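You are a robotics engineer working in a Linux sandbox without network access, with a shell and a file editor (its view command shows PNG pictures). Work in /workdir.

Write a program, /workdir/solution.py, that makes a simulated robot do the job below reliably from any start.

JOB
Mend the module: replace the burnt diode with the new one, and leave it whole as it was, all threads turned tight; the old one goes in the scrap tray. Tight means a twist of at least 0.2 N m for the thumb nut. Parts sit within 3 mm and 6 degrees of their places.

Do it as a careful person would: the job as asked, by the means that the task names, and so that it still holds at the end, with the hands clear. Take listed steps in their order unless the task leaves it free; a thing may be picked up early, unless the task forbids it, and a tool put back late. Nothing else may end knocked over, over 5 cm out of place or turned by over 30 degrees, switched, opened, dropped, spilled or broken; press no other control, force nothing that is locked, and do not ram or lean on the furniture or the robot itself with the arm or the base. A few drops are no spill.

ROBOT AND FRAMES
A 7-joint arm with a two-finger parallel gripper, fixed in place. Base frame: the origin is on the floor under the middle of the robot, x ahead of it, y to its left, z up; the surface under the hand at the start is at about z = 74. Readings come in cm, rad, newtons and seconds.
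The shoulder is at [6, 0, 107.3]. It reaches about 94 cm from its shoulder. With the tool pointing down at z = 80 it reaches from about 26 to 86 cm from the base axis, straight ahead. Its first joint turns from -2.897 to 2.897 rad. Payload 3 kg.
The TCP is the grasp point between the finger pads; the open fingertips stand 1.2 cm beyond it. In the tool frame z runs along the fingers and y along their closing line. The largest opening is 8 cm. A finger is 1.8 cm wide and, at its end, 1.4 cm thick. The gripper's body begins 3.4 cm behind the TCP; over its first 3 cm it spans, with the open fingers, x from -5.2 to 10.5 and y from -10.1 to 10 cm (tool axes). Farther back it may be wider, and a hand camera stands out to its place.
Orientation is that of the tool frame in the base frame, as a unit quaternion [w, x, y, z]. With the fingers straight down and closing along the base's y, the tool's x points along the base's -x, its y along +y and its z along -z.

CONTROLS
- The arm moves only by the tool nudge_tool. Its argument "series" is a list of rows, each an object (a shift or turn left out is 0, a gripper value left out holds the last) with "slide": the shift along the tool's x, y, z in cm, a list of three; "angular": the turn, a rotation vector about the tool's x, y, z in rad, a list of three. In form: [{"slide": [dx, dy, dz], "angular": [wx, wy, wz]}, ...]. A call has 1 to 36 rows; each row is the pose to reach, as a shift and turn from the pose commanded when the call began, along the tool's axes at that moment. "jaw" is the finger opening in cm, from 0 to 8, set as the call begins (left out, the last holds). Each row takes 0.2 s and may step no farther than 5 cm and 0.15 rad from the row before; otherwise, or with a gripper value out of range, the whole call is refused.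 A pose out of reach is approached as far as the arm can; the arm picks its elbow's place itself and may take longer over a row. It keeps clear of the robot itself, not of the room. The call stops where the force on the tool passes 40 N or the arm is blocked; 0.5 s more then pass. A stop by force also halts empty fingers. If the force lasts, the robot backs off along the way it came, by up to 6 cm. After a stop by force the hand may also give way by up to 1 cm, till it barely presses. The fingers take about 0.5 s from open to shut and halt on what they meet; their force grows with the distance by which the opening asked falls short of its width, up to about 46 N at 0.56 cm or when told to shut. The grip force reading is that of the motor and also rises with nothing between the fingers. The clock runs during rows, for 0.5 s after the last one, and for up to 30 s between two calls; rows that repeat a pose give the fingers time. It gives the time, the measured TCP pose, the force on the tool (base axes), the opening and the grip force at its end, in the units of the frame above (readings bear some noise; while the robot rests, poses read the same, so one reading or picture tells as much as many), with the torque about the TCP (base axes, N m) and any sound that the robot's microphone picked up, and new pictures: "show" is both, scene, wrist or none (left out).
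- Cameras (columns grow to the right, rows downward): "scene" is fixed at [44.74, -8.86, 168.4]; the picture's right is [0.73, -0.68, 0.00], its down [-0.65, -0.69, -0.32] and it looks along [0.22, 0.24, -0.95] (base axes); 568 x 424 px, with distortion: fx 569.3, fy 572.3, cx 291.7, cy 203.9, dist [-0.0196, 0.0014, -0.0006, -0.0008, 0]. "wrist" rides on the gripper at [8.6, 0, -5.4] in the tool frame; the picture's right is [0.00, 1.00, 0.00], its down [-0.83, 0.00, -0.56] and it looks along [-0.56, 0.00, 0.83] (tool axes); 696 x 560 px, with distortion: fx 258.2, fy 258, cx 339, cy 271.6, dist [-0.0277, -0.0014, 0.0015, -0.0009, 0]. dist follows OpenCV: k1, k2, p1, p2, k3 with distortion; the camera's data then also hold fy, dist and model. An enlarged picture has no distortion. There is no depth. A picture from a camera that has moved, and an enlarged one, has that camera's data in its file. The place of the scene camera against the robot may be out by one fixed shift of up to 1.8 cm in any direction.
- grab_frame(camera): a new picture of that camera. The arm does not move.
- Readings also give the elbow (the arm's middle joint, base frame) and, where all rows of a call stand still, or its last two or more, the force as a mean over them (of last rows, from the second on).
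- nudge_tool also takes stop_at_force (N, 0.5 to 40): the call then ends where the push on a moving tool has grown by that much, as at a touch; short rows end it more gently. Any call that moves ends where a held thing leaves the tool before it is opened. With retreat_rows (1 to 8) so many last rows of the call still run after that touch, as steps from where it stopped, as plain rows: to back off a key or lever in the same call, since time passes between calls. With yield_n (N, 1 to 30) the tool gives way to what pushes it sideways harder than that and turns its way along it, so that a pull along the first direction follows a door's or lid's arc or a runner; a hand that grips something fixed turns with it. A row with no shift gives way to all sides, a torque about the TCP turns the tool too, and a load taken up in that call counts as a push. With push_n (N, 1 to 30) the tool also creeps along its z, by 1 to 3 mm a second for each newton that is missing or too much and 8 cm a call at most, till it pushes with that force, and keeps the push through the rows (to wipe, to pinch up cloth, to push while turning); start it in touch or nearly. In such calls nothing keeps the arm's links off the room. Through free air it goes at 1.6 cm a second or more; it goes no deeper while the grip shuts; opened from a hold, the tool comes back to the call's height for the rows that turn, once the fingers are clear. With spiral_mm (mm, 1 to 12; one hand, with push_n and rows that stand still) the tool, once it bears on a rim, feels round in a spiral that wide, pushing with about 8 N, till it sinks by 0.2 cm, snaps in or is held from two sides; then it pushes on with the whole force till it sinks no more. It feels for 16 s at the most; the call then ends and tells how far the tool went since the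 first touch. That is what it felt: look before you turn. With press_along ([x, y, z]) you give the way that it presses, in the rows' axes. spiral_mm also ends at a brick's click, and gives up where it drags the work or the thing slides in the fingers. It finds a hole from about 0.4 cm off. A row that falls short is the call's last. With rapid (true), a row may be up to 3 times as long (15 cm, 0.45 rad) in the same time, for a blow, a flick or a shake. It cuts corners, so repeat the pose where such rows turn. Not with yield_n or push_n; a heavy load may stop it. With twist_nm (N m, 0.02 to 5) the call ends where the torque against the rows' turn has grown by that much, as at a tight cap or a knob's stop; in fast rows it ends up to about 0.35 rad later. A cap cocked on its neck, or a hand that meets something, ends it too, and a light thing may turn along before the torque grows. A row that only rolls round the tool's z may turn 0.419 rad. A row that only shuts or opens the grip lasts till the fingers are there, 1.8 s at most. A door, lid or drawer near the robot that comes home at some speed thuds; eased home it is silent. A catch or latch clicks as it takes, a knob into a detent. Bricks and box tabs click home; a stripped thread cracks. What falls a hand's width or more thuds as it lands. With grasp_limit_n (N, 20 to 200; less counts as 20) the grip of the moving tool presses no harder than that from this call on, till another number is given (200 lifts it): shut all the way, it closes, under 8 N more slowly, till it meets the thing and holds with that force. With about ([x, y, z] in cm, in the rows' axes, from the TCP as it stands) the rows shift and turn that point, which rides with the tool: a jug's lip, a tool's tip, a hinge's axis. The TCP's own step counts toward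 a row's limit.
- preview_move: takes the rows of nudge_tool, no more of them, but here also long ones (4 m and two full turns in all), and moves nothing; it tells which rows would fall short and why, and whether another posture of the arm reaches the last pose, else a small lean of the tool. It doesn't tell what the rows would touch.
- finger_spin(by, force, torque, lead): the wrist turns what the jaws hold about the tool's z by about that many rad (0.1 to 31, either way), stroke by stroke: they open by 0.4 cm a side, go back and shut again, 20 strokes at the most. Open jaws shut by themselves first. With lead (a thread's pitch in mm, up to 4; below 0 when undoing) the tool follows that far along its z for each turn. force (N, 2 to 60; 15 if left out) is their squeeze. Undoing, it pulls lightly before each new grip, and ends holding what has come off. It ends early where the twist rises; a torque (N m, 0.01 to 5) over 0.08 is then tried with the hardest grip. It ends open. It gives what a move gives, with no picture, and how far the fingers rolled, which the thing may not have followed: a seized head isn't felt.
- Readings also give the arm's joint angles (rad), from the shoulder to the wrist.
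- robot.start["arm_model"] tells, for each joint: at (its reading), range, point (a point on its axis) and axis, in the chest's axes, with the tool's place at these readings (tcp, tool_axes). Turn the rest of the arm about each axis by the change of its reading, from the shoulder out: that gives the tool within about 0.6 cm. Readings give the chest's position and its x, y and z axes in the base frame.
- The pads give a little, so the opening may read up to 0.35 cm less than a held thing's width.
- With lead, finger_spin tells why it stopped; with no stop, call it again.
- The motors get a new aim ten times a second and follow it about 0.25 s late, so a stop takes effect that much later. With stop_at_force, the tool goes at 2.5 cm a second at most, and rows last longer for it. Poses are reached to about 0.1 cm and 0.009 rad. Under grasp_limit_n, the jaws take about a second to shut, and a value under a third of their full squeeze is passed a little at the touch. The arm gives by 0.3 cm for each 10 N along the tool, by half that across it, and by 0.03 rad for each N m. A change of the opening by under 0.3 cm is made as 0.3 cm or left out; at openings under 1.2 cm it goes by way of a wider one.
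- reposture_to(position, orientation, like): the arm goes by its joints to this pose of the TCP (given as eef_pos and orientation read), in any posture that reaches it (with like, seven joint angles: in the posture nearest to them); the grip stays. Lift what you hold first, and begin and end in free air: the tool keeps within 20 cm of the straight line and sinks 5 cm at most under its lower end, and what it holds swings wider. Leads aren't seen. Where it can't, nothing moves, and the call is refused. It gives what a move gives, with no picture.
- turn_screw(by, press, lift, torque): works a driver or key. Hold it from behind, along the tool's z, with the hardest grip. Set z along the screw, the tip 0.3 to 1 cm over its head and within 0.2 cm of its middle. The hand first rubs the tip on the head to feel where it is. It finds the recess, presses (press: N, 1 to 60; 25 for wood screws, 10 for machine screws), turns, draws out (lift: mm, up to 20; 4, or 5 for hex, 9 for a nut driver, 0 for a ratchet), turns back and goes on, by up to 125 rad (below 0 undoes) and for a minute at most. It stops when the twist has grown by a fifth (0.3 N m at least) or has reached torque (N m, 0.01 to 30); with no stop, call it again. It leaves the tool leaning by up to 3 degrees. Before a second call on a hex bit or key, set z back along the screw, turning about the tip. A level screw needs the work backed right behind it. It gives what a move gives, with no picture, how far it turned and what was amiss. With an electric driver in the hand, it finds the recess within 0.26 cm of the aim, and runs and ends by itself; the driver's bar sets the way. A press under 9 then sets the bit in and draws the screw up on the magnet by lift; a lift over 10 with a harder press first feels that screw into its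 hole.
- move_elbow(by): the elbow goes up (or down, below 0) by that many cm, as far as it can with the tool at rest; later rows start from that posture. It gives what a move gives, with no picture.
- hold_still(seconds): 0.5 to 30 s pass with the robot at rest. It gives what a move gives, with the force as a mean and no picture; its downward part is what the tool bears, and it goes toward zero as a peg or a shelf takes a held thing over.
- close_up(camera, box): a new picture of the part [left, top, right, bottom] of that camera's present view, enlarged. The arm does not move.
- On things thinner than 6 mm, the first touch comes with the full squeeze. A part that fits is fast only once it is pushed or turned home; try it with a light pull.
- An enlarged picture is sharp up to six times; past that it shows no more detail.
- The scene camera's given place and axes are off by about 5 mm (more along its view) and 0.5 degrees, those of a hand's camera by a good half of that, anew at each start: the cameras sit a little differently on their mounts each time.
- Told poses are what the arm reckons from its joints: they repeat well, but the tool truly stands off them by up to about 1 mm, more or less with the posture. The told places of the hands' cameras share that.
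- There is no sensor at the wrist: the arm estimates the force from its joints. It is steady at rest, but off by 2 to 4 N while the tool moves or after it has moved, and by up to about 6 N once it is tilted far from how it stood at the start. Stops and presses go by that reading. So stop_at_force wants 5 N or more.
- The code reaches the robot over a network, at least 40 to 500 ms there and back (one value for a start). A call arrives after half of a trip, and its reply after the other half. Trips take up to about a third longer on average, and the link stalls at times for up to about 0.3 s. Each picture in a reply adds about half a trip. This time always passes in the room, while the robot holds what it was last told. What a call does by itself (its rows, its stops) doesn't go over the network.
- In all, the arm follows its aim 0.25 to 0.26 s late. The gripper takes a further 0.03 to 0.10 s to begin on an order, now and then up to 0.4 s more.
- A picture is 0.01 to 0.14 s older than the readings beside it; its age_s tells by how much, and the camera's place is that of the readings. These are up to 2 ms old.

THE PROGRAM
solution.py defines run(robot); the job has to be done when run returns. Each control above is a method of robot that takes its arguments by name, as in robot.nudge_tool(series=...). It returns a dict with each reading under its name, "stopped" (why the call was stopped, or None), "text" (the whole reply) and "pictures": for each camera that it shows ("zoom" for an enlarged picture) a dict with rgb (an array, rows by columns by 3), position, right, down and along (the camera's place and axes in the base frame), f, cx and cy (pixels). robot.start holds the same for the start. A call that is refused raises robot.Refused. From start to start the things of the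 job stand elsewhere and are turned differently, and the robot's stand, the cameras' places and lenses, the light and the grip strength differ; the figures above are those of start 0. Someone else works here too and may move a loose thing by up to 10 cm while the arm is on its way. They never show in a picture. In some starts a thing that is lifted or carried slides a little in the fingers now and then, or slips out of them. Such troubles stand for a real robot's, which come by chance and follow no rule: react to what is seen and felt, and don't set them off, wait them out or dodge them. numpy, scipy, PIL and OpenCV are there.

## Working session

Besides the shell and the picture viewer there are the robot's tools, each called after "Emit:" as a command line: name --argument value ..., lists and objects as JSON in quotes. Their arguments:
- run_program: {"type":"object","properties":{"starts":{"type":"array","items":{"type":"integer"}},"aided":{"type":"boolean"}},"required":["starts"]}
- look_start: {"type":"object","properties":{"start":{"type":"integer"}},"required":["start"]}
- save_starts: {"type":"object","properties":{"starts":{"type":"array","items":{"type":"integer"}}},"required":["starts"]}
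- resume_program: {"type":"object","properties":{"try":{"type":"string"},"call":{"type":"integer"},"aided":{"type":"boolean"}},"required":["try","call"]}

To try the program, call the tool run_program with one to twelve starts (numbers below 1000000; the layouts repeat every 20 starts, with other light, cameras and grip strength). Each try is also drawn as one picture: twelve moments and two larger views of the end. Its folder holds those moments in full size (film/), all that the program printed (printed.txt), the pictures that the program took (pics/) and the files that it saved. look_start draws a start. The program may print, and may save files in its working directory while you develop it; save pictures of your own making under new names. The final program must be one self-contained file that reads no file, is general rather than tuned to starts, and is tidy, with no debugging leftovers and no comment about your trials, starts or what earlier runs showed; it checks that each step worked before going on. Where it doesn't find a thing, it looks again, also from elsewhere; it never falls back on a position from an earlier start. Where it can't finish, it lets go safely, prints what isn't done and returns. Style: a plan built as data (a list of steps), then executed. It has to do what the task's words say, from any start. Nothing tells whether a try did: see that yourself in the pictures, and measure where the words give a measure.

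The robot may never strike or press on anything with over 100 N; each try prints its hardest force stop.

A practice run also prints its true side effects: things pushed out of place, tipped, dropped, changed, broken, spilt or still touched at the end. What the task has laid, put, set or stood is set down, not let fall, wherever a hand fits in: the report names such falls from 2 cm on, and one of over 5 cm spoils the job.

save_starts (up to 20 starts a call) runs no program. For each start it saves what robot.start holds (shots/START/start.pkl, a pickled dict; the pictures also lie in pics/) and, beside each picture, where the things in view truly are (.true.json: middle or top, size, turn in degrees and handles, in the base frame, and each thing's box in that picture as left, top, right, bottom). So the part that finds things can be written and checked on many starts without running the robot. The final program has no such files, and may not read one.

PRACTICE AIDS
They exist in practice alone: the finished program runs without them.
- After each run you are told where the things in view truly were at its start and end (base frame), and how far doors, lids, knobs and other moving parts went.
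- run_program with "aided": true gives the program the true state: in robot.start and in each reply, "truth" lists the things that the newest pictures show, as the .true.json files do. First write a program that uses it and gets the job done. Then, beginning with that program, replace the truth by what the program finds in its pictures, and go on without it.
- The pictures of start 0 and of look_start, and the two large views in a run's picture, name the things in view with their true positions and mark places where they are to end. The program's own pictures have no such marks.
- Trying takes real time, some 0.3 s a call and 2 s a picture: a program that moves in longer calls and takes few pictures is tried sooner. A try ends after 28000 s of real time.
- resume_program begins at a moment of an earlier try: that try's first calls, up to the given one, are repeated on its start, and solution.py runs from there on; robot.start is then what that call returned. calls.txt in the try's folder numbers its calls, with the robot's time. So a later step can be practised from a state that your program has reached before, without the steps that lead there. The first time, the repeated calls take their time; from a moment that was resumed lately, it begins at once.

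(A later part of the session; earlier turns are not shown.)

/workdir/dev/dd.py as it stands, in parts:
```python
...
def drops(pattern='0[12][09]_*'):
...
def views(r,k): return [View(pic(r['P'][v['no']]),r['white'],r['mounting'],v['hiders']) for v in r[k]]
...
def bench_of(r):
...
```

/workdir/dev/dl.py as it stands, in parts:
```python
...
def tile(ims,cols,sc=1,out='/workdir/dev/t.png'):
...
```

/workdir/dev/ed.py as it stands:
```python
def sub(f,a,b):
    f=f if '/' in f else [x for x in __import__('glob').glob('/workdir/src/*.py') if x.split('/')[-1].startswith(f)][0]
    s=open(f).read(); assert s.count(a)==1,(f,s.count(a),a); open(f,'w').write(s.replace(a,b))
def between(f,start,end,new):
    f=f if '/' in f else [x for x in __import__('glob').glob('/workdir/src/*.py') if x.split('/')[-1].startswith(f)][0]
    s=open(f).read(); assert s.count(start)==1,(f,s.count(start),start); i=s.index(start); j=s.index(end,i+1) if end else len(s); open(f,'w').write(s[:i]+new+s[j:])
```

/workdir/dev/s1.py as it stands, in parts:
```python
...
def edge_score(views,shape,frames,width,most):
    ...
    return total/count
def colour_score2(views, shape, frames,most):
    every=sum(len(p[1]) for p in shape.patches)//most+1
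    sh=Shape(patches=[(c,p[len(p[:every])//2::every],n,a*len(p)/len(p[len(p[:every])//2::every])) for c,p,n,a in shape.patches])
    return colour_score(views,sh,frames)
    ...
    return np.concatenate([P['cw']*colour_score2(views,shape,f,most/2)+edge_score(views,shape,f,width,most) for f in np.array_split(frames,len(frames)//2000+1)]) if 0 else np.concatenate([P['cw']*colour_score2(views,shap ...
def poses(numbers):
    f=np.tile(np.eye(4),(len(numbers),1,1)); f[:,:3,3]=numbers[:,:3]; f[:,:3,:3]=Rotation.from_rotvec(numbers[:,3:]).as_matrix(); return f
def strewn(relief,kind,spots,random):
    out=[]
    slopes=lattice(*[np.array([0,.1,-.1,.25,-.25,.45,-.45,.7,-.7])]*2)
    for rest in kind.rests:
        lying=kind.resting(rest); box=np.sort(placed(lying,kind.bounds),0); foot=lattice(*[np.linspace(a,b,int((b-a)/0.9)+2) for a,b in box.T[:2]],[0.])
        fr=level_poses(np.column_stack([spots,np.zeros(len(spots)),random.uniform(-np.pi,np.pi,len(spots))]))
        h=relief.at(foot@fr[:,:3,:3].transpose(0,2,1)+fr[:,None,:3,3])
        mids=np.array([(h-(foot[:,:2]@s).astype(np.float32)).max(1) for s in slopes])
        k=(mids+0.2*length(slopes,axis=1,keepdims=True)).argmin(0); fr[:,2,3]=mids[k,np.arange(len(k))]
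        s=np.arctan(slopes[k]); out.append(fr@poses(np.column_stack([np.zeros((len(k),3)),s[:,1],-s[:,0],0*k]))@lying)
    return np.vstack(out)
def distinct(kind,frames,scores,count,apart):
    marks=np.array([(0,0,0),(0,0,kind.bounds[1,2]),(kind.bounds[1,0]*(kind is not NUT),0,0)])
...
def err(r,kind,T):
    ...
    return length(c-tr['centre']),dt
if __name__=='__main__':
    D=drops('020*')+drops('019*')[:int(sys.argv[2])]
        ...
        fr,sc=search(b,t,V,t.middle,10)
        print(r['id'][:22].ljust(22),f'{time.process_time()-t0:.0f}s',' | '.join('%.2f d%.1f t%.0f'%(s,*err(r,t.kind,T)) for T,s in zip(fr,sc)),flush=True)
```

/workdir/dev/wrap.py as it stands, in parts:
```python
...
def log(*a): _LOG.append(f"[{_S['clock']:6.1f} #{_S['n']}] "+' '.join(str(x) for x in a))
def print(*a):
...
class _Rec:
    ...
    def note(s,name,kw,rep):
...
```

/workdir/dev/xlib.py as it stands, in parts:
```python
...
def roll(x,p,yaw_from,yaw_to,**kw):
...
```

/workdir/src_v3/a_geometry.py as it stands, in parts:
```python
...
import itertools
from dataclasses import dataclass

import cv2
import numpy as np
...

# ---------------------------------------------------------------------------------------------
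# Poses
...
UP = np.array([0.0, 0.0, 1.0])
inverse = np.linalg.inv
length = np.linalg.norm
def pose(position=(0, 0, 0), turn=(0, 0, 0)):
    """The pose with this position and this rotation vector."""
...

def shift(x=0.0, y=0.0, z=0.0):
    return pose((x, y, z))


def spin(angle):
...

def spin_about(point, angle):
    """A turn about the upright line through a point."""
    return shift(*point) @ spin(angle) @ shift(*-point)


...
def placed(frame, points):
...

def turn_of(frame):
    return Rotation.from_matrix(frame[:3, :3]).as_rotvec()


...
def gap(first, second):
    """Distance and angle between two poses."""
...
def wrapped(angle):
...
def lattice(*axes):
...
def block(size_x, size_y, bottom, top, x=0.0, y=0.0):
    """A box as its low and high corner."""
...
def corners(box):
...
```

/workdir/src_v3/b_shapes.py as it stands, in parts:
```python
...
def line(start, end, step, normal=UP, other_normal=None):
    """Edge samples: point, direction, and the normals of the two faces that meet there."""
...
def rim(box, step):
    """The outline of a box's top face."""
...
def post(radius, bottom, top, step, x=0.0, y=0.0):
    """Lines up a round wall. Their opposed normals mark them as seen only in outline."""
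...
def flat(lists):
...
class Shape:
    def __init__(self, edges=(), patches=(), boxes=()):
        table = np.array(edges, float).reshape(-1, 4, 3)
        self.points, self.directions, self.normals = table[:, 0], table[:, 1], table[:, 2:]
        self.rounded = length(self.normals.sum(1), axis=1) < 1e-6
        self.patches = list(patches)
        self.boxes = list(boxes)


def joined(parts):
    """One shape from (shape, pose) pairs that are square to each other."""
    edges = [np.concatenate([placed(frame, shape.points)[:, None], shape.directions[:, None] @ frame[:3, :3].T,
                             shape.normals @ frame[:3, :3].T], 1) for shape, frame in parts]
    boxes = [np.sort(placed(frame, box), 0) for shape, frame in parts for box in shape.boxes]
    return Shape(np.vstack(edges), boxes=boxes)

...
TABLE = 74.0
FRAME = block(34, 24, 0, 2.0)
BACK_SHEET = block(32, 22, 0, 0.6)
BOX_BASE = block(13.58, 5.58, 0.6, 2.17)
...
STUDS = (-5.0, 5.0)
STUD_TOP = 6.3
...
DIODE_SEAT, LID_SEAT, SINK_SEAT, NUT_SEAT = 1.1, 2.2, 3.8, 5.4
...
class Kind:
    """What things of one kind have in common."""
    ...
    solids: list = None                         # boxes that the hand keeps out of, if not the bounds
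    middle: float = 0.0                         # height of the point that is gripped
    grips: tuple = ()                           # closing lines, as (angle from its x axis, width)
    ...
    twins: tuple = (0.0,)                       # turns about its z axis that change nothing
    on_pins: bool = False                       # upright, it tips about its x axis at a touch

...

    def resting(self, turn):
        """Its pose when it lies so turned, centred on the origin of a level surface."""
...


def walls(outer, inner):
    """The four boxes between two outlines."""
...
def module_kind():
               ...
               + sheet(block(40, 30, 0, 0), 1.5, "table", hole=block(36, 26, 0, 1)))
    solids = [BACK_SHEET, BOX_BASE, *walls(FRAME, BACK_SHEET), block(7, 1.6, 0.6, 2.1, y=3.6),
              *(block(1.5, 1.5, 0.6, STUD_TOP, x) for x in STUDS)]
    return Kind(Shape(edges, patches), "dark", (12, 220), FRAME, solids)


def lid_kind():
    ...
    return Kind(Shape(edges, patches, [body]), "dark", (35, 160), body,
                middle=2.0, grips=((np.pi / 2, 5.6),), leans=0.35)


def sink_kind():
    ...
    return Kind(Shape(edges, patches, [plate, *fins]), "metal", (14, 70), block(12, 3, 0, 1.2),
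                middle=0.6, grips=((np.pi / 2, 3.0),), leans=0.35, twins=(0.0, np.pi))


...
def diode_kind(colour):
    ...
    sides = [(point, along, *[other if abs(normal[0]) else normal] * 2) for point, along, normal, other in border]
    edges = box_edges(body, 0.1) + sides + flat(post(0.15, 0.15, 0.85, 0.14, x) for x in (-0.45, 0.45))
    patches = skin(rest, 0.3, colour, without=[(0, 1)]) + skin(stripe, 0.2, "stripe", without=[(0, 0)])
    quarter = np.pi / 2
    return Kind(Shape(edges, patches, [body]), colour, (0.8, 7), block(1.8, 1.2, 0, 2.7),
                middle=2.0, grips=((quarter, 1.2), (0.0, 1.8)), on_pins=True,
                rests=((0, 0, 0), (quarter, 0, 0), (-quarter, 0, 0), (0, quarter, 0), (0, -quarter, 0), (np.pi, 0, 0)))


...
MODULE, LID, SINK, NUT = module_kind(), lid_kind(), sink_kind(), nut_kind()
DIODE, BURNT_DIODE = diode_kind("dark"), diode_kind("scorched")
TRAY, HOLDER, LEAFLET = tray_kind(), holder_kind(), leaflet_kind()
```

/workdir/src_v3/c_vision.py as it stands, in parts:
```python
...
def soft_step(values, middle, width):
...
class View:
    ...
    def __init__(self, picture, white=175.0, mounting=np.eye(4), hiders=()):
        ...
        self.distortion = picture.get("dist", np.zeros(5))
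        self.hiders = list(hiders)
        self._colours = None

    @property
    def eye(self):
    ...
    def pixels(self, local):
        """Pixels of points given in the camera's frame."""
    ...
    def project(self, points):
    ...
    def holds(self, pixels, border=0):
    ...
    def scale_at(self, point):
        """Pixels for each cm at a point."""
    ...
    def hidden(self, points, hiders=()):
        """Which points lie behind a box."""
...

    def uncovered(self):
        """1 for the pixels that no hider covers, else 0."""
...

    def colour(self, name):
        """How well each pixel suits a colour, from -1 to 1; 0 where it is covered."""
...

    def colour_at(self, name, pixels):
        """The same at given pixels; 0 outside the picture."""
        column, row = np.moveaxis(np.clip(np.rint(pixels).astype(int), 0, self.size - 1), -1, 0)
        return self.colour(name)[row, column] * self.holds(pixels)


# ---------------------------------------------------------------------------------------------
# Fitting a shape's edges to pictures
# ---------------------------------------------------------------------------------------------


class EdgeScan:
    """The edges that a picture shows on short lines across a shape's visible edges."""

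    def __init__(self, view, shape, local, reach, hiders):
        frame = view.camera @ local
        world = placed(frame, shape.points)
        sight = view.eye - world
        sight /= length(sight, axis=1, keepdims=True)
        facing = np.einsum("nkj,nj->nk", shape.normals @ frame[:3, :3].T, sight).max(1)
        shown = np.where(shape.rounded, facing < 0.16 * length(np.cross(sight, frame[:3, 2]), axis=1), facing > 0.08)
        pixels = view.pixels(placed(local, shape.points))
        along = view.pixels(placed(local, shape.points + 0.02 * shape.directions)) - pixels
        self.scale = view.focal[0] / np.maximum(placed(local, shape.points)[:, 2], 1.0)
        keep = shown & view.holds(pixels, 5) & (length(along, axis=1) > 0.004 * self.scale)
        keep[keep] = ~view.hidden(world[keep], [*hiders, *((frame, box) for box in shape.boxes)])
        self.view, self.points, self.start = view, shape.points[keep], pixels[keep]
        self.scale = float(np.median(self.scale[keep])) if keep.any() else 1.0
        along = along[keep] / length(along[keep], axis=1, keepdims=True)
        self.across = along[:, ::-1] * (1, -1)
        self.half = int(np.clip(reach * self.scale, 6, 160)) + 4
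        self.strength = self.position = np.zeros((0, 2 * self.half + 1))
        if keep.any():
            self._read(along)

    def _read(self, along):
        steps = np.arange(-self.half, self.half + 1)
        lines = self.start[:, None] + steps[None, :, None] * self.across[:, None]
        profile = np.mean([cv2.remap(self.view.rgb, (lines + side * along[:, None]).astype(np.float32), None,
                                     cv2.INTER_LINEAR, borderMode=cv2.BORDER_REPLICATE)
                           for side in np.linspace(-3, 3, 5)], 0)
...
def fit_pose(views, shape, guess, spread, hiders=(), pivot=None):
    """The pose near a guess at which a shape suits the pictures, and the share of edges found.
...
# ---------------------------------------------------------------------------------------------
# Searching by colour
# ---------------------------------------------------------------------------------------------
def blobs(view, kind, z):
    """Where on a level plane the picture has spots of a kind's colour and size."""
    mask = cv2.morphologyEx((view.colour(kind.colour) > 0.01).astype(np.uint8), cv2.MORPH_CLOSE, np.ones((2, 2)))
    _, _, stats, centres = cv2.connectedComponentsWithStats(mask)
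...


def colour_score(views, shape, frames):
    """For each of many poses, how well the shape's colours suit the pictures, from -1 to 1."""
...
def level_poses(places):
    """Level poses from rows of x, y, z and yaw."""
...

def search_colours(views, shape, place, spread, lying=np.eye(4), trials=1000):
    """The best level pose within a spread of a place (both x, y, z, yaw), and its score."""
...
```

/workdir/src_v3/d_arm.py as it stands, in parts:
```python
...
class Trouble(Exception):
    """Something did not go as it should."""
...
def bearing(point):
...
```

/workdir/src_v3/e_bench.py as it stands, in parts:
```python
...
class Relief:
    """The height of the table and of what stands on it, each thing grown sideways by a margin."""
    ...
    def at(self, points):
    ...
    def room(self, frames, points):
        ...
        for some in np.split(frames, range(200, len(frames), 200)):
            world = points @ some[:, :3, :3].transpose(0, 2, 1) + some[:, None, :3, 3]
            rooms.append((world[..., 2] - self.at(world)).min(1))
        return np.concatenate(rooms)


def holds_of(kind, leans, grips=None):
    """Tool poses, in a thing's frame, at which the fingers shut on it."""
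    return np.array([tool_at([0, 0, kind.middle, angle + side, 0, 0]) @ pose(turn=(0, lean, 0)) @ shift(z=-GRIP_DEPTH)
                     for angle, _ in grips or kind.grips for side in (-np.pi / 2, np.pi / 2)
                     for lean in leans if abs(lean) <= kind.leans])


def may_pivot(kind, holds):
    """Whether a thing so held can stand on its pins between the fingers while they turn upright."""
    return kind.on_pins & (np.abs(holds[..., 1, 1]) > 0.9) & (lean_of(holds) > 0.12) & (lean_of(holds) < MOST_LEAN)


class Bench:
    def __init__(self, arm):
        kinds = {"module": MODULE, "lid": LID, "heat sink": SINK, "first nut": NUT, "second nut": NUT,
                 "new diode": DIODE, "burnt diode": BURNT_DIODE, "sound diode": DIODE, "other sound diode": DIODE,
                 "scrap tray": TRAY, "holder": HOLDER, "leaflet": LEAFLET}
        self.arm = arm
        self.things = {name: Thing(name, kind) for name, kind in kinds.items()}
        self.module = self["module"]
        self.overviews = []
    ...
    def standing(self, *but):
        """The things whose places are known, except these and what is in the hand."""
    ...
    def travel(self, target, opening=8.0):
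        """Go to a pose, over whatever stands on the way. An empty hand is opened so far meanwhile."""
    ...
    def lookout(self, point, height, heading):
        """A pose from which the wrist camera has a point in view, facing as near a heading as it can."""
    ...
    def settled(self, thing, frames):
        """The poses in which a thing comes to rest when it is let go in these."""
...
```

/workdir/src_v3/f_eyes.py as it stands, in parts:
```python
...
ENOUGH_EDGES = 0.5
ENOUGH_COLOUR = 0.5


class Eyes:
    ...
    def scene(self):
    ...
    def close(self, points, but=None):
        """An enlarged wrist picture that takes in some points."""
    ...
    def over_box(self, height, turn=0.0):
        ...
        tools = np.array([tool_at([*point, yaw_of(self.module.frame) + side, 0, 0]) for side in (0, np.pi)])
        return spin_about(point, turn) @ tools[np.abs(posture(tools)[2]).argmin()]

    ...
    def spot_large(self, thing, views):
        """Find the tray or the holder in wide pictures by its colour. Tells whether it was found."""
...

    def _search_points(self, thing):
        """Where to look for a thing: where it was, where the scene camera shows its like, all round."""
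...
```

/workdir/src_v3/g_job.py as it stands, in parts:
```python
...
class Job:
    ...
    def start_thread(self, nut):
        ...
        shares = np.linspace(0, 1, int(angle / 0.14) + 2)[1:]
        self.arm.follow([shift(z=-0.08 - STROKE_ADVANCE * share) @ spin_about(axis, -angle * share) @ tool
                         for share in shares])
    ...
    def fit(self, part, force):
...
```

View /workdir/dev/t.png

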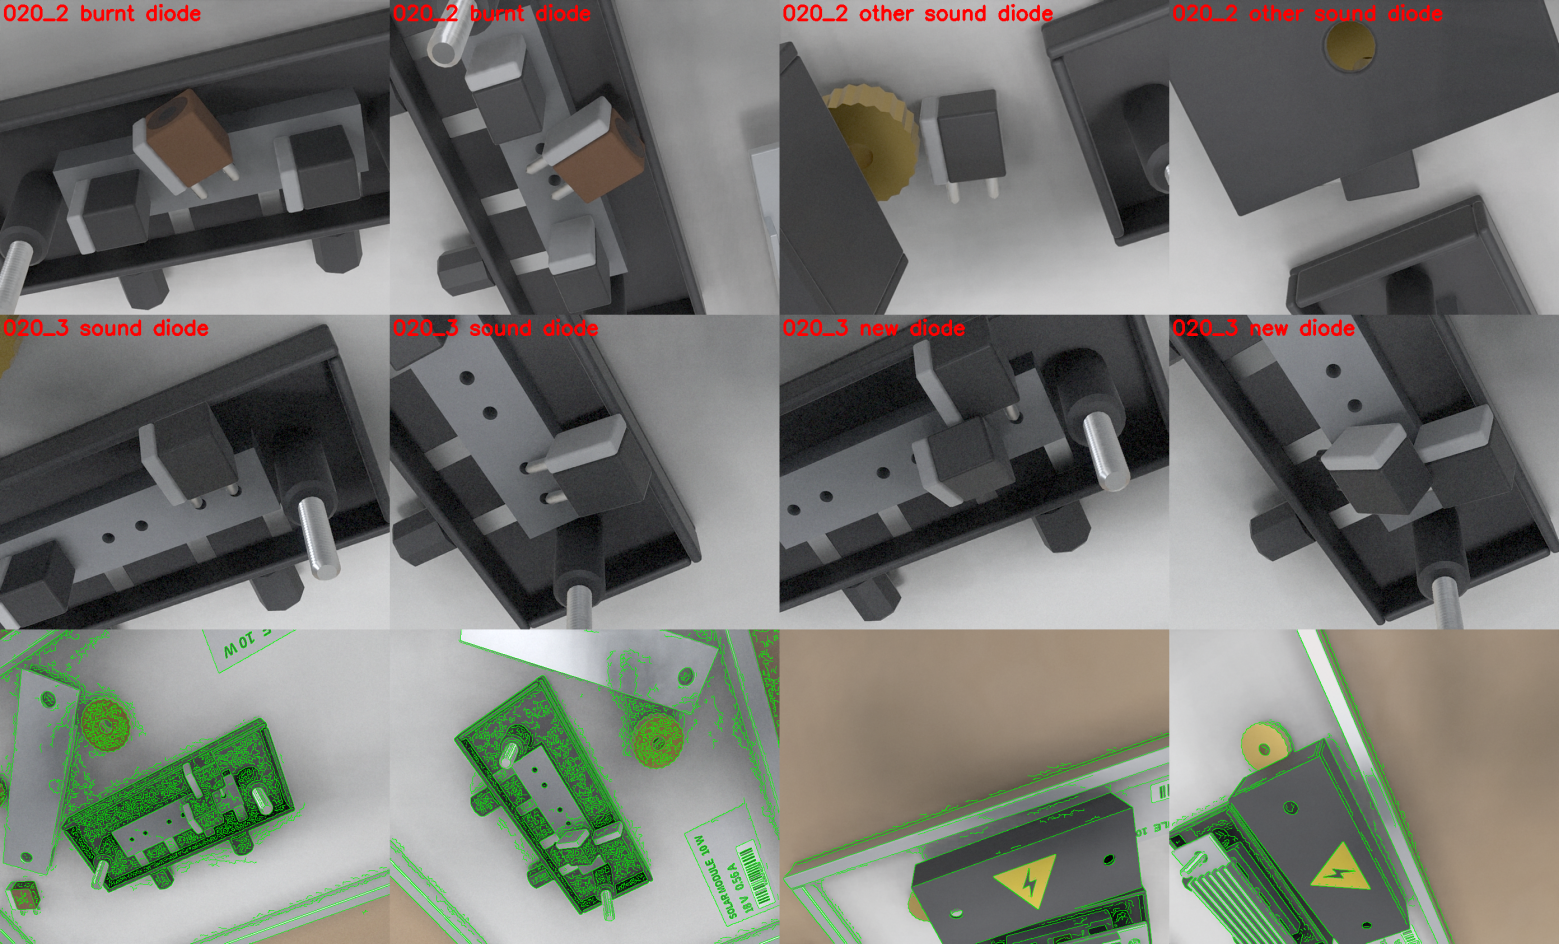

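```bash
cd /workdir/dev && cat > s2.py <<'E'
from dd import *
P=dict(k1=2.0,k2=0.008,sub=0.8,cw=0.3,n=100,disc=0.3,prior=0.006,tilt=0.08)
for a in sys.argv[3:]:
    if '=' in a: k,v=a.split('='); P[k]=float(v)
def hull_mask(view,items):
    mask=np.zeros(view.rgb.shape[:2],np.uint8)
    for frame,box in items:
        local=placed(inverse(view.camera)@frame,lattice(*np.linspace(*box,5).T))
        if (local[:,2]>0.5).sum()>2: cv2.fillConvexPoly(mask,cv2.convexHull(np.rint(view.pixels(local[local[:,2]>0.5])).astype(np.int32)),1)
    return mask
def prepare(view,b,thing):
    grey=cv2.GaussianBlur(view.rgb.mean(2),(0,0),1.2)
    dx,dy=(cv2.Sobel(grey,cv2.CV_32F,*o)/8 for o in ((1,0),(0,1)))
    unit=100/(P['k1']*np.median(np.hypot(dx,dy))+P['k2']*(grey+25))
    edges=(cv2.Canny((dx*unit).astype(np.int16),(dy*unit).astype(np.int16),100,200,L2gradient=True)>0)&(view.uncovered()>0)
    way=2*np.arctan2(dy,dx)+np.pi
    known=np.zeros((8,*grey.shape),np.uint8); dark=[]
    for o in b.standing(thing):
        sh=o.kind.shape
        if o.kind is MODULE: sh=Shape(list(zip(sh.points,sh.directions,sh.normals[:,0],sh.normals[:,1]))+EXTRA); dark+=[(o.frame,BOX_BASE),(o.frame,block(7,1.6,0.6,2.1,y=3.6))]
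        elif o.kind.colour==thing.kind.colour or (o.kind.colour in('dark','scorched') and thing.kind.colour in ('dark','scorched')): dark+=[(o.frame,o.kind.bounds)]
        if not len(sh.points): continue
        h=np.full(len(sh.points),0.15); 
        if o.kind is MODULE: h[np.abs(sh.points[:,:2]).max(1)>9]=0.8
        w=placed(o.frame,sh.points); ok=(placed(inverse(view.camera),w)[:,2]>2)&~view.hidden(w,[(o.frame,x) for x in sh.boxes])
        A,B=(view.project(placed(o.frame,sh.points+s*h[:,None]*sh.directions))[ok] for s in (-1,1))
        for p,q,ww in zip(A,B,w[ok]):
            a=np.arctan2(*(q-p)[::-1])*8/np.pi
            for k in (np.floor(a),np.ceil(a)): cv2.line(known[int(k)%8],tuple(np.rint(p).astype(int).tolist()),tuple(np.rint(q).astype(int).tolist()),1,max(4,int(0.35*view.scale_at(ww))))
    r,c=np.nonzero(edges); old=known[np.rint(way[r,c]*4/np.pi).astype(int)%8,r,c]>0
    view._all=edges.copy(); edges[r[old],c[old]]=False
    view._gaps=np.array([cv2.distanceTransform((~(edges&(np.abs(wrapped(way-a))<0.6))).astype(np.uint8),cv2.DIST_L2,3) for a in np.arange(8)*np.pi/4])
    view._near={}; view._e=edges
    view.colour('dark'); m=hull_mask(view,dark if thing.kind is not NUT else dark[2:])>0
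    view._colours['scorched']=np.maximum(view._colours['burnt'],np.where(m,np.minimum(view._colours['dark'],P['disc']),view._colours['dark']))
    if thing.kind.colour in('dark','gold'): c=view._colours[thing.kind.colour]; c[m]=np.minimum(c[m],P['disc'])
EXTRA=flat(rim(block(32,22,0,z),1.5) for z in (0.6,1.3))+rim(block(13.1,5.1,0,2.17),0.3)+rim(block(13.1,5.1,0,1.0),0.3)+rim(block(33,23,0,2),1.5)
def edge_map(self,w):
    w=round(w,0) if w>2 else 1.5
    if w not in self._near:
        near=1/(1+(self._gaps/w)**2); self._near[w]=near-P['sub']*near.mean(0)
    return self._near[w]
import s1
s1.edge_map=edge_map
from s1 import edge_score,colour_score2,poses,distinct,err
q=np.pi/2
SINK.rests=LID.rests=((0,0,0),(q,0,0),(-q,0,0),(np.pi,0,0))
MODULE.solids=MODULE.solids[:-2]+[x for s in STUDS for x in (block(1.2,1.2,.6,3.8,s),block(.7,.7,.6,6.3,s))]
def likeness(views,shape,frames,width,most):
    return np.concatenate([P['cw']*colour_score2(views,shape,f,most//2)+edge_score(views,shape,f,width,most) for f in np.array_split(frames,len(frames)//2000+1)])
def strewn(relief,kind,spots,random):
    out=[]
    slopes=lattice(*[np.array([0,.1,-.1,.25,-.25,.45,-.45,.7,-.7])]*2)
    for rest in kind.rests:
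        lying=kind.resting(rest); box=np.sort(placed(lying,kind.bounds),0); foot=lattice(*[np.linspace(a,b,int((b-a)/0.9)+2) for a,b in box.T[:2]],[0.])
        fr=level_poses(np.column_stack([spots,np.zeros(len(spots)),random.uniform(-np.pi,np.pi,len(spots))]))
        h=relief.at(foot@fr[:,:3,:3].transpose(0,2,1)+fr[:,None,:3,3])
        if kind is LID and rest[0]==0: h=h-3.0*(np.abs(foot[:,:2])<box[1,:2]-0.1).all(1)
        h=h.astype(np.float32)
        mids=np.array([(h-(foot[:,:2]@s).astype(np.float32)).max(1) for s in slopes])
        k=(mids+0.2*length(slopes,axis=1,keepdims=True)).argmin(0); fr[:,2,3]=mids[k,np.arange(len(k))]
        s=np.arctan(slopes[k]); out.append(fr@poses(np.column_stack([np.zeros((len(k),3)),s[:,1],-s[:,0],0*k]))@lying)
    return np.vstack(out)
def oddness(relief,kind,frames,point):
    mid=frames[:,:3,:3]@kind.bounds.mean(0)+frames[:,:3,3]
    pts=corners(kind.bounds); w=pts@frames[:,:3,:3].transpose(0,2,1)+frames[:,None,:3,3]; g=relief.at(w)
    flat_=np.ptp(g,axis=1)<0.1
    tilt=np.arccos(np.clip(np.abs(frames[:,2,:3]).max(1),0,1))
    under=np.maximum((np.minimum(g,TABLE+0.6)-w[...,2]).max(1)-0.1,0)
    return P['prior']*length((mid-point)[:,:2],axis=1)+P['tilt']*tilt*(1+flat_)+0.2*under
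def climb(views,kind,frames,width,odd):
    random=np.random.default_rng(0); mid=shift(z=kind.bounds[1,2]/2); size=kind.bounds[1]-kind.bounds[0]
    spread=np.r_[1,1,1,2.5/np.hypot(size[[1,2,0]],size[[2,0,1]])]*0.7; n=int(P['n'])
    for step,keep in zip(width*0.75**np.arange(8),(40,30,20,12,8,6,5,4)):
        tr=frames[:,None]@mid@poses(np.vstack([np.zeros(6),random.normal(0,step,(n,6))*spread*(random.random((n,6))<0.6)]))@inverse(mid)
        sc=(likeness(views,kind.shape,tr.reshape(-1,4,4),step*0.7,150)-odd(tr.reshape(-1,4,4))).reshape(len(frames),-1)
        frames,scores=distinct(kind,tr[np.arange(len(tr)),sc.argmax(1)],sc.max(1),keep,1.0)
    return frames,scores
def search(b,thing,views,point,reach,n=8000):
    for v in views: prepare(v,b,thing)
    kind=thing.kind; random=np.random.default_rng(0); relief=Relief(b.standing(thing))
    spots=point+random.uniform(-reach,reach,(60000,3)); spots[:,2]=relief.at(spots)+min(kind.middle,0.9)
    ev=np.max([v.colour_at(kind.colour,v.project(spots)) for v in views],0) if kind not in (LID,SINK) else np.ones(len(spots))
    spots=spots[ev>0][:n*(2 if kind in (LID,SINK) else 1)//2]
    if not len(spots): return [],[]
    fr=strewn(relief,kind,spots[:,:2],random)
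    width=0.25+0.05*kind.bounds[1,0]; odd=lambda f:oddness(relief,kind,f,point)
    sc=likeness(views,kind.shape,fr,width,80)-odd(fr)
    fr,sc=distinct(kind,fr,sc,60,1.0)
    return climb(views,kind,fr,width,odd)
def one(r):
    b,t=bench_of(r); V=flat(views(r,k) for k in sys.argv[1].split(',')); t0=time.process_time()
    fr,sc=search(b,t,V,t.middle,10 if sys.argv[1]!='close' else 2) if sys.argv[1]!='close' else search(b,t,V,np.array(r['truth']['centre']),1.5,2000)
    return r['id'][:14].ljust(15)+' | '.join('%.2f d%.1f t%.0f'%(s,*err(r,t.kind,T)) for T,s in list(zip(fr,sc))[:3]),[err(r,t.kind,T) for T in fr]
if __name__=='__main__':
    import multiprocessing as mp
    cv2.setNumThreads(0)
    D=drops('020*')+drops('019*')[:int(sys.argv[2])]
    with mp.Pool(2) as p: R=p.map(one,D)
    for s,e in R:
        if not(e and e[0][0]<0.5 and e[0][1]<15) or 'v' in sys.argv: print(s)
    print('n',len(R),'first right',sum(e[0][0]<0.5 and e[0][1]<15 for s,e in R),'first near',sum(e[0][0]<1.2 for s,e in R),'any near',sum(any(x[0]<1.2 for x in e) for s,e in R))
E
export OMP_NUM_THREADS=1 OPENBLAS_NUM_THREADS=1; python s2.py wide 6; python s2.py close 6
```

```text
020_1 heat sin 0.57 d4.9 t87 | 0.57 d5.0 t83 | 0.55 d5.4 t88
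020_10 heat si 0.65 d3.2 t60 | 0.64 d1.0 t169 | 0.62 d0.7 t87
020_2 other so 0.42 d8.3 t6 | 0.42 d0.3 t1 | 0.42 d5.7 t10
020_3 sound di 0.38 d8.1 t31 | 0.37 d0.9 t17 | 0.29 d5.0 t8
020_3 new diod 0.31 d10.0 t45 | 0.30 d3.3 t33 | 0.30 d1.0 t118
020_6 lid      0.65 d0.3 t117 | 0.62 d0.1 t116 | 0.61 d0.3 t12
n 27 first right 21 first near 22 any near 26
020_2 heat sin 0.77 d0.9 t179 | 0.73 d0.3 t4 | 0.73 d0.4 t1
020_2 burnt di 0.58 d1.0 t12 | 0.42 d0.8 t8 | 0.37 d0.6 t2
020_2 other so 0.50 d1.0 t1 | 0.47 d0.3 t1 | 0.41 d1.0 t89
019_0 second n 0.33 d0.5 t90 | 0.31 d0.6 t90 | 0.29 d0.4 t1
n 27 first right 23 first near 27 any near 27
```

```bash
cd /workdir/dev && export OMP_NUM_THREADS=1 OPENBLAS_NUM_THREADS=1; python s2.py mid 6; python s2.py wide,mid 6; sed 's/+EXTRA)/)/' s2.py > s3.py; python s3.py mid 6
```

```text
020_10 lid     0.68 d0.2 t167 | 0.67 d0.1 t168 | 0.67 d0.2 t1
020_2 lid      0.71 d0.1 t150 | 0.60 d0.1 t4 | 0.56 d0.3 t153
020_3 sound di 0.40 d0.9 t29 | 0.31 d1.5 t20 | 0.30 d0.3 t17
020_4 lid      0.53 d0.1 t138 | 0.50 d0.1 t135 | 0.47 d0.4 t9
020_6 lid      0.54 d0.1 t114 | 0.51 d1.7 t69 | 0.48 d0.7 t136
n 27 first right 22 first near 27 any near 27
020_2 sound di 0.64 d0.9 t0 | 0.63 d0.1 t0 | 0.51 d0.5 t2
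020_3 burnt di 0.57 d0.9 t3 | 0.56 d0.2 t1 | 0.40 d0.6 t0
020_3 sound di 0.36 d0.9 t19 | 0.35 d0.2 t11 | 0.28 d7.3 t20
020_3 new diod 0.29 d1.0 t116 | 0.27 d9.4 t32 | 0.25 d9.0 t35
020_4 lid      0.58 d0.1 t138 | 0.55 d0.3 t141 | 0.54 d0.5 t6
020_6 lid      0.59 d0.2 t116 | 0.54 d0.3 t11 | 0.54 d0.1 t115
n 27 first right 21 first near 27 any near 27
020_1 heat sin 0.58 d0.6 t0 | 0.57 d2.0 t15 | 0.57 d0.9 t16
020_10 lid     0.75 d0.1 t167 | 0.73 d0.2 t167 | 0.71 d0.2 t1
020_2 lid      0.71 d0.1 t150 | 0.60 d0.1 t4 | 0.56 d0.3 t153
020_3 sound di 0.32 d4.6 t7 | 0.32 d5.1 t18 | 0.30 d1.3 t20
020_4 lid      0.52 d0.1 t138 | 0.50 d0.1 t135 | 0.47 d0.4 t9
020_6 lid      0.54 d0.1 t114 | 0.51 d1.7 t69 | 0.48 d0.7 t136
n 27 first right 21 first near 26 any near 27
```

```bash
cd /workdir/dev && python - <<'E'
from ed import *
# geometry
sub('a_','from dataclasses import dataclass\n','from dataclasses import dataclass\nfrom functools import cached_property\n')
sub('a_','''def shift(x=0.0''','''def poses(numbers):
    """Poses from rows of position and rotation vector."""
    result = np.tile(np.eye(4), (len(numbers), 1, 1))
    result[:, :3, :3] = Rotation.from_rotvec(numbers[:, 3:]).as_matrix()
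    result[:, :3, 3] = numbers[:, :3]
    return result


def level_poses(places):
    """Level poses from rows of x, y, z and yaw."""
    return poses(np.insert(places, [3, 3], 0.0, axis=1))


def shift(x=0.0''')
sub('a_','''def spin_about(point, angle):
    """A turn about the upright line through a point."""
    return shift(*point) @ spin(angle) @ shift(*-point)
''','''def turn_about(point, turn):
    return pose(point, turn) @ shift(*np.negative(point))
''')
sub('a_','''def turn_of(frame):''','''def carried(frames, points):
    """The same points placed by each of many poses."""
    return points @ frames[:, :3, :3].transpose(0, 2, 1) + frames[:, None, :3, 3]


def turn_of(frame):''')
sub('f_','spin_about(point, turn)','turn_about(point, turn * UP)')
sub('g_','spin_about(axis, -angle * share)','turn_about(axis, -angle * share * UP)')
sub('e_','world = points @ some[:, :3, :3].transpose(0, 2, 1) + some[:, None, :3, 3]','world = carried(some, points)')
# vision
sub('c_',"        self.hiders = list(hiders)\n        self._colours = None\n","        self.hiders = list(hiders)\n")
between('c_','    def uncovered(self):','    def colour_at','''    def covered(self, boxes):
        """Which pixels lie within the outline of one of some (pose, box) pairs."""
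        mask = np.zeros(self.rgb.shape[:2], np.uint8)
        for frame, box in boxes:
            local = placed(inverse(self.camera) @ frame, lattice(*np.linspace(*box, 5).T))
            if (local[:, 2] > 0.5).sum() > 2:
                pixels = self.pixels(local[local[:, 2] > 0.5])
                cv2.fillConvexPoly(mask, cv2.convexHull(np.rint(pixels).astype(np.int32)), 1)
        return mask > 0

    @cached_property
    def colours(self):
        """By name, how well each pixel suits a colour, from -1 to 1; 0 where it is hidden."""
        smooth = cv2.GaussianBlur(self.rgb, (0, 0), 0.9)
        red, green, blue = np.moveaxis(np.log(smooth + 6), -1, 0)
        level = smooth.max(-1)
        warmth, yellowness = red - blue, 2 * green - red - blue
        neutral = soft_step(0.2, np.abs(warmth), 0.06)
        gold = np.minimum(soft_step(warmth, 0.8, 0.12), soft_step(yellowness, 0.25, 0.1))
        dark = np.min([soft_step(76, level, 12), -gold, soft_step(0.45, warmth * (level / 50) ** 2, 0.1)], 0)
        burnt = np.minimum(soft_step(red - green, 0.33, 0.06), soft_step(0.1, yellowness, 0.1))
        colours = {
            "gold": gold,
            "not gold": -gold,
            "table": np.min([soft_step(warmth, 0.25, 0.06), -gold, -dark], 0),
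            "pale": np.minimum(neutral, soft_step(level, 85, 15)),
            "metal": np.minimum(neutral, soft_step(level, 30, 8)),
            "stripe": np.minimum(soft_step(0.35, np.abs(warmth), 0.08), soft_step(level, 55, 12)),
            "dark": dark,
            "blue": np.minimum(soft_step(-warmth, 0.55, 0.12), soft_step(level, 60, 12)),
            "burnt": burnt,
            "scorched": np.maximum(burnt, dark),
        }
        shown = ~self.covered(self.hiders)
        return {name: value * shown for name, value in colours.items()}

    def read(self, image, pixels, *layers):
        """The values of an image of this picture's size at some pixels; 0 outside it."""
        column, row = np.moveaxis(np.clip(np.rint(pixels).astype(int), 0, self.size - 1), -1, 0)
        return image[(*layers, row, column)] * self.holds(pixels)

''')
between('c_','    def colour_at','# ------','''    def colour_at(self, name, pixels):
        return self.read(self.colours[name], pixels)


class Clues(View):
    """A picture's colours and edges, less those that some things at known places account for."""
    WAYS = 8

    def __init__(self, view, things):
        vars(self).update(vars(view), colours=dict(view.colours), nearnesses={})
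        for name, likes in (("gold", ["gold"]), ("dark", ["dark", "scorched"])):
            known = self.covered((thing.frame, box) for thing in things if thing.kind.colour in likes
                                 for box in thing.kind.coloured or [thing.kind.bounds])
            self.colours[name] = np.minimum(self.colours[name], np.where(known, 0.3, 1.0))
        self.colours["scorched"] = np.maximum(self.colours["burnt"], self.colours["dark"])
        edges, ways = self._edges()
        edges &= np.take_along_axis(self._outlines(things), np.rint(ways[None]).astype(int) % self.WAYS, 0)[0] == 0
        layers = [edges & (np.abs((ways - way + self.WAYS / 2) % self.WAYS - self.WAYS / 2) < 0.76)
                  for way in range(self.WAYS)]
        self.gaps = np.array([cv2.distanceTransform(np.uint8(~layer), cv2.DIST_L2, 3) for layer in layers])

    def way_of(self, runs):
        """The directions of lines in the picture, counted in eighths of a half turn."""
        return np.arctan2(runs[..., 1], runs[..., 0]) * self.WAYS / np.pi

    def _edges(self):
        """Which pixels lie on an edge that stands out of the grain, and which way it runs there."""
        grey = cv2.GaussianBlur(self.rgb.mean(2), (0, 0), 1.2)
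        slopes = np.array([cv2.Sobel(grey, cv2.CV_32F, *order) for order in ((1, 0), (0, 1))])
        faintest = 2 * np.median(np.hypot(*slopes)) + 0.064 * (grey + 25)
        edges = cv2.Canny(*np.int16(100 * slopes / faintest), 100, 200, L2gradient=True) > 0
        return edges & ~self.covered(self.hiders), self.way_of(np.dstack([-slopes[1], slopes[0]]))

    def _outlines(self, things):
        """For each direction, 1 at the pixels near which one of the things has an edge that runs so."""
        layers = np.zeros((self.WAYS, *self.rgb.shape[:2]), np.uint8)
        for thing in things:
            for shape in (thing.kind.shape, thing.kind.details):
                middles = placed(thing.frame, shape.points)
                ends = [self.project(placed(thing.frame, shape.points + side * shape.spans)) for side in (-0.5, 0.5)]
                shown = self.holds(ends[0], -100) & ~self.hidden(middles, [(thing.frame, box) for box in shape.boxes])
                for middle, start, end in zip(middles[shown], *np.rint(ends).astype(int)[:, shown].tolist()):
                    way = int(np.floor(self.way_of(np.subtract(end, start))))
                    for layer in (way % self.WAYS, (way + 1) % self.WAYS):
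                        cv2.line(layers[layer], start, end, 1, max(4, int(0.35 * self.scale_at(middle))))
        return layers

    def nearness(self, width):
        """For each direction, how near each pixel is to an edge that runs so, less the mean of all directions."""
        width = max(round(width), 1.5)
        if width not in self.nearnesses:
            near = 1 / (1 + (self.gaps / width) ** 2)
            self.nearnesses[width] = near - 0.8 * near.mean(0)
        return self.nearnesses[width]


''')
sub('c_','view.colour(kind.colour) > 0.01','view.colours[kind.colour] > 0.01')
sub('c_','''        facing = np.einsum("nkj,nj->nk", shape.normals @ frame[:3, :3].T, sight).max(1)
        shown = np.where(shape.rounded, facing < 0.16 * length(np.cross(sight, frame[:3, 2]), axis=1), facing > 0.08)
''','''        shown = shape.shown(sight @ frame[:3, :3])
''')
sub('c_','# Searching by colour','# Searching')
between('c_','def colour_score','def search_colours','''def colour_score(views, shape, frames, most=np.inf):
    """For each of many poses, how well the shape's colours suit the pictures, from -1 to 1."""
    every = int(sum(len(patch[1]) for patch in shape.patches) / most) + 1
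    total, weight = 0.0, 1e-6
    for view in views:
        for colour, points, normal, area in shape.patches:
            world = carried(frames, points[len(points[:every]) // 2::every])
            sight = view.eye - world.mean(1)
            facing = (frames[:, :3, :3] @ normal * sight).sum(1) / length(sight, axis=1)
            shown = area * len(points) * np.maximum(facing, 0)
            if shown.any():
                total += shown * view.colour_at(colour, view.project(world)).mean(1)
                weight += shown
    return total / weight


def edge_score(clues, shape, frames, width, most):
    """For each of many poses, the share of the shape's edges that pictures show within about a width."""
    some = slice(None, None, int(len(shape.points) / most) + 1)
    total, count = 0.0, 1e-6
    for view in clues:
        local = np.float32(inverse(view.camera) @ frames)
        points, ends = (carried(local, np.float32(shape.points + step * shape.directions)[some]) for step in (0, 0.1))
        sight = -local[:, None, :3, 3] @ local[:, :3, :3]
        shown = shape.shown(sight / length(sight, axis=2, keepdims=True), some)
        ways = np.rint(view.way_of(ends * points[..., 2:] - points * ends[..., 2:])).astype(int) % view.WAYS
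        nearness = view.nearness(width * view.scale_at(np.median(frames[:, :3, 3], 0)))
        total += (shown * view.read(nearness, view.pixels(points), ways)).sum(1)
        count += shown.sum(1)
    return total / count


def likeness(clues, shape, frames, width, most=np.inf):
    """Edges and colours together, judged by so many points at most."""
    return np.concatenate([edge_score(clues, shape, some, width, most) + 0.3 * colour_score(clues, shape, some, most / 2)
                           for some in np.split(frames, range(2000, len(frames), 2000))])


def best_apart(kind, frames, scores, count):
    """Of many poses of a thing, the best few that differ from each other."""
    frames = frames[np.argsort(-scores)[:3000]]
    marks = carried(frames, np.diag(kind.bounds[1] * (kind is not NUT, 0, 1)))
    chosen, left = [], np.ones(len(frames), bool)
    while left.any() and len(chosen) < count:
        chosen.append(left.argmax())
        left &= length(marks - marks[chosen[-1]], axis=2).max(1) > 1.0
    return frames[chosen]


def breed(kind, frames, score):
    """From many poses of a thing, work towards the few that score best. Gives them, the best first."""
    random, size, centre = np.random.default_rng(0), np.ptp(kind.bounds, axis=0), shift(*kind.bounds.mean(0))
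    spread = np.array([0.7, 0.7, 0.7, *1.75 / np.hypot(np.roll(size, 1), np.roll(size, 2))])
    step = 0.25 + 0.025 * size[0]
    frames = best_apart(kind, frames, score(frames, step, 80), 60)
    for count in (40, 30, 20, 12, 8, 6, 5, 4):
        changes = random.normal(0, step, (100, 6)) * spread * (random.random((100, 6)) < 0.6)
        trials = frames[:, None] @ centre @ poses(np.vstack([np.zeros(6), changes])) @ inverse(centre)
        scores = score(trials.reshape(-1, 4, 4), 0.7 * step, 150).reshape(len(frames), -1)
        frames = best_apart(kind, trials[np.arange(len(trials)), scores.argmax(1)], scores.max(1), count)
        step *= 0.75
    return frames


''')
# shapes
sub('b_','''        self.patches = list(patches)
        self.boxes = list(boxes)
''','''        self.patches = list(patches)
        self.boxes = list(boxes)
        steps = [length(self.points - np.roll(self.points, side, 0), axis=1, keepdims=True) for side in (-1, 1)]
        self.spans = np.clip(np.minimum(*steps), 0.3, 1.6) * self.directions

    def shown(self, sights, some=slice(None)):
        """Which edge samples face a viewer who lies in these directions from them."""
        facing = np.maximum(*(np.einsum("...j,...j", sights, self.normals[some, side]) for side in (0, 1)))
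        return np.where(self.rounded[some], facing < 0.16 * length(sights[..., :2], axis=-1), facing > 0.08)
''')
sub('b_','''    middle: float = 0.0 ''','''    coloured: list = None                       # boxes that have its colour, if not the bounds
    details: Shape = Shape()                    # further edges, too faint to go by
    middle: float = 0.0 ''')
sub('b_','''    on_pins: bool''','''    lookalikes: tuple = (np.eye(4),)            # moves after which it looks much the same
    on_pins: bool''')
sub('b_','''    solids = [BACK_SHEET, BOX_BASE, *walls(FRAME, BACK_SHEET), block(7, 1.6, 0.6, 2.1, y=3.6),
              *(block(1.5, 1.5, 0.6, STUD_TOP, x) for x in STUDS)]
    return Kind(Shape(edges, patches), "dark", (12, 220), FRAME, solids)''','''    glands = block(7, 1.6, 0.6, 2.1, y=3.6)
    solids = [BACK_SHEET, BOX_BASE, glands, *walls(FRAME, BACK_SHEET),
              *(block(wide, wide, 0.6, top, x) for x in STUDS for wide, top in ((1.2, SINK_SEAT), (0.7, STUD_TOP)))]
    details = (flat(rim(block(32, 22, 0, top), 1.5) for top in (0.6, 1.3)) + rim(block(33, 23, 0, 2.0), 1.5)
               + flat(rim(block(13.1, 5.1, 0, top), 0.3) for top in (1.0, 2.17)))
    return Kind(Shape(edges, patches), "dark", (12, 220), FRAME, solids, [BOX_BASE, glands], Shape(details))''')
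sub('b_','''middle=2.0, grips=((np.pi / 2, 5.6),), leans=0.35)''','''middle=2.0, grips=((np.pi / 2, 5.6),), leans=0.35, lookalikes=(np.eye(4), spin(np.pi)))''')
sub('b_','''leans=0.35, twins=(0.0, np.pi))''','''leans=0.35, twins=(0.0, np.pi),
                rests=tuple((turn, 0, 0) for turn in (0, np.pi / 2, -np.pi / 2, np.pi)),
                lookalikes=(np.eye(4), turn_about((0, 0, 0.6), (np.pi, 0, 0))))''')
sub('b_','''    quarter = np.pi / 2
''','''    quarter = np.pi / 2
    lookalikes = [turn_about(body.mean(0), (0, k * quarter, 0)) @ spin(turn) for k in range(4) for turn in (0, np.pi)]
''')
sub('b_','''(0.0, 1.8)), on_pins=True,''','''(0.0, 1.8)), lookalikes=lookalikes, on_pins=True,''')
sub('b_','post(0.15, 0.15, 0.85, 0.14, x)','post(0.15, 0.15, 0.85, 0.07, x)')
# relief
sub('e_','''        return np.concatenate(rooms)
''','''        return np.concatenate(rooms)

    def lay(self, kind, rest, places):
        """About how a thing would lie on one of its sides at each of many places (x, y, z, yaw)."""
        lying = kind.resting(rest)
        low, high = np.sort(placed(lying, kind.bounds), 0)
        foot = lattice(*[np.linspace(low[k], high[k], int((high[k] - low[k]) / 0.9) + 2) for k in (0, 1)], [0.0])
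        heights = self.at(carried(level_poses(places), foot))
        heights -= np.float32(kind.hollow * (np.abs(foot[:, :2]) < high[:2] - 0.1).all(1))
        slopes = lattice(*[(0, 0.1, -0.1, 0.25, -0.25, 0.45, -0.45, 0.7, -0.7)] * 2)
        levels = np.array([(heights - np.float32(foot[:, :2] @ slope)).max(1) for slope in slopes])
        lowest = (levels + 0.2 * length(slopes, axis=1, keepdims=True)).argmin(0)
        tilts = poses(np.pad(np.arctan(slopes[lowest, ::-1] * (1, -1)), ((0, 0), (3, 1))))
        return level_poses(np.column_stack([places[:, :2], levels[lowest, range(len(places))], places[:, 3]])) @ tilts @ lying

    def oddness(self, kind, frames):
        """How unlikely it is that a thing lies in each of many poses: tilted, or sunk into the ground."""
        points = carried(frames, corners(kind.bounds))
        ground = self.at(points)
        tilt = np.arccos(np.clip(np.abs(frames[:, 2, :3]).max(1), 0, 1))
        sunk = (np.minimum(ground, TABLE + BACK_SHEET[1, 2]) - points[..., 2]).max(1)
        return 0.08 * tilt * (1 + (np.ptp(ground, axis=1) < 0.1)) + 0.2 * np.maximum(sunk - 0.1, 0)
''')
sub('b_','''    middle: float = 0.0 ''','''    hollow: float = 0.0                         # how far things may reach into it from below
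    middle: float = 0.0 ''')
sub('b_','''middle=2.0, grips=((np.pi / 2, 5.6),)''','''hollow=3.0, middle=2.0, grips=((np.pi / 2, 5.6),)''')
between('f_','    def _search_points',None,'''    def _search_areas(self, thing):
        """Where and how widely to look: where a thing was, where the scene camera shows its like, all round."""
        last = self.module.middle if thing.local is None else thing.middle
        if thing.local is not None:
            yield from ((last, 7), (last, 13))
        spots = sorted(self.spots(thing, self.scene()), key=lambda spot: length(spot - last))
        yield from ((spot, 7) for spot in spots[:3])
        around = placed(self.module.frame, lattice((-33, -11, 11, 33), (-11, 11), [0.0]))
        yield from ((point, 13) for point in sorted(around, key=lambda point: length(point - last)))

    def _two_views(self, point, height, reach):
        """Enlarged pictures from two sides of what lies within some reach of a point."""
        views = []
        for turn in (-0.6, 0.9):
            station = self.bench.lookout(point, height, bearing(point) + turn)
            if station is not None:
                self.bench.travel(station)
                views.append(self.close(point + corners(block(2 * reach, 2 * reach, -1.5, 2.0))))
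        return views

    def find(self, thing):
        """Search the table for a loose thing."""
        thing.known = False
        size = length(thing.kind.bounds[1, :2])
        for point, reach in self._search_areas(thing):
            point = np.array([*point[:2], TABLE + 1])
            views = self._two_views(point, 17, reach + size / 3)
            if not thing.kind.grips:
                if self.spot_large(thing, views):
                    return
                continue
            tried = []
            for frame, score in self._guesses(thing, views, point, reach + 3):
                spot = placed(frame, thing.kind.bounds.mean(0))
                if score > ENOUGH_LIKENESS and all(length(spot - other) > 2 for other in tried):
                    tried.append(spot)
                    if self._identify(thing, self._two_views(spot, 9, size + 1.3), frame):
                        return
        raise Trouble(f"the {thing.name} is not to be seen")

    def _guesses(self, thing, views, point, reach, starts=()):
        """The likeliest few poses of a thing within reach of a point, each with its score."""
        if not views:
            return []
        kind, others, random = thing.kind, self.bench.standing(thing), np.random.default_rng(0)
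        clues, relief = [Clues(view, others) for view in views], Relief(others)
        places = (*point, 0) + random.uniform(-1, 1, (int(600 * reach ** 2), 4)) * (reach, reach, 0, np.pi)
        places[:, 2] = relief.at(places) + 0.8
        hued = np.max([view.colour_at(kind.colour, view.project(places[:, :3])) for view in clues], 0) > 0
        places = places[(hued | (kind is LID)) & (places[:, 2] < TABLE + 9)][:int(1000 * kind.bounds[1, 0]) + 3000]
        if thing.seat is not None:
            starts = [*starts, *(shift(z=up) @ self.module.frame @ thing.seat for up in (0, 0.3, 0.6))]
        frames = [*starts, *flat(relief.lay(kind, rest, places) for rest in kind.rests if len(places))]
        if not frames:
            return []

        def score(frames, width, most):
            far = length(frames[:, :2, 3] - point[:2], axis=1)
            return likeness(clues, kind.shape, frames, width, most) - relief.oddness(kind, frames) - 0.006 * far

        frames = np.vstack(breed(kind, np.array(frames), score)[:, None] @ kind.lookalikes)
        frames = best_apart(kind, frames, score(frames, 0.1, np.inf), 4)
        return list(zip(frames, score(frames, 0.1, np.inf)))

    def _identify(self, thing, views, guess):
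        """Tells whether close pictures show a thing about as guessed; if so, notes just how it lies."""
        kind, fits = thing.kind, []
        relief, hiders = Relief(self.bench.standing(thing)), self.hiders(thing)
        for frame, score in self._guesses(thing, views, placed(guess, kind.bounds.mean(0)), 1.5, [guess]):
            pivot = shift(*placed(frame, kind.bounds.mean(0)))
            turn = 0.3 / length(kind.bounds[1, :2])
            free, share = fit_pose(views, kind.shape, frame, (0.2, 0.2, 0.2, 0.1, turn, turn), hiders, pivot)
            level = self.bench.settled(thing, [free])[0]
            if np.less(gap(level, free), (0.4, 0.15)).all():
                level, level_share = fit_pose(views, kind.shape, level, (0.2, 0.2, 0, 0, 0, turn), hiders, pivot)
                free, share = (level, level_share) if level_share > share - 0.06 else (free, share)
            fits.append((share + score, share, score, free))
        _, share, score, frame = max(fits, key=lambda fit: fit[0], default=(0, 0, 0, None))
        if share < ENOUGH_EDGES or score < ENOUGH_LIKENESS:
            return False
        self.bench.note(thing, frame)
        return True
''')
sub('f_','ENOUGH_COLOUR = 0.5\n','ENOUGH_COLOUR = 0.5\nENOUGH_LIKENESS = 0.25\n')
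E
grep -n "_close_round\|\.colour(" ../src/*.py
```

```text
(no output)
```

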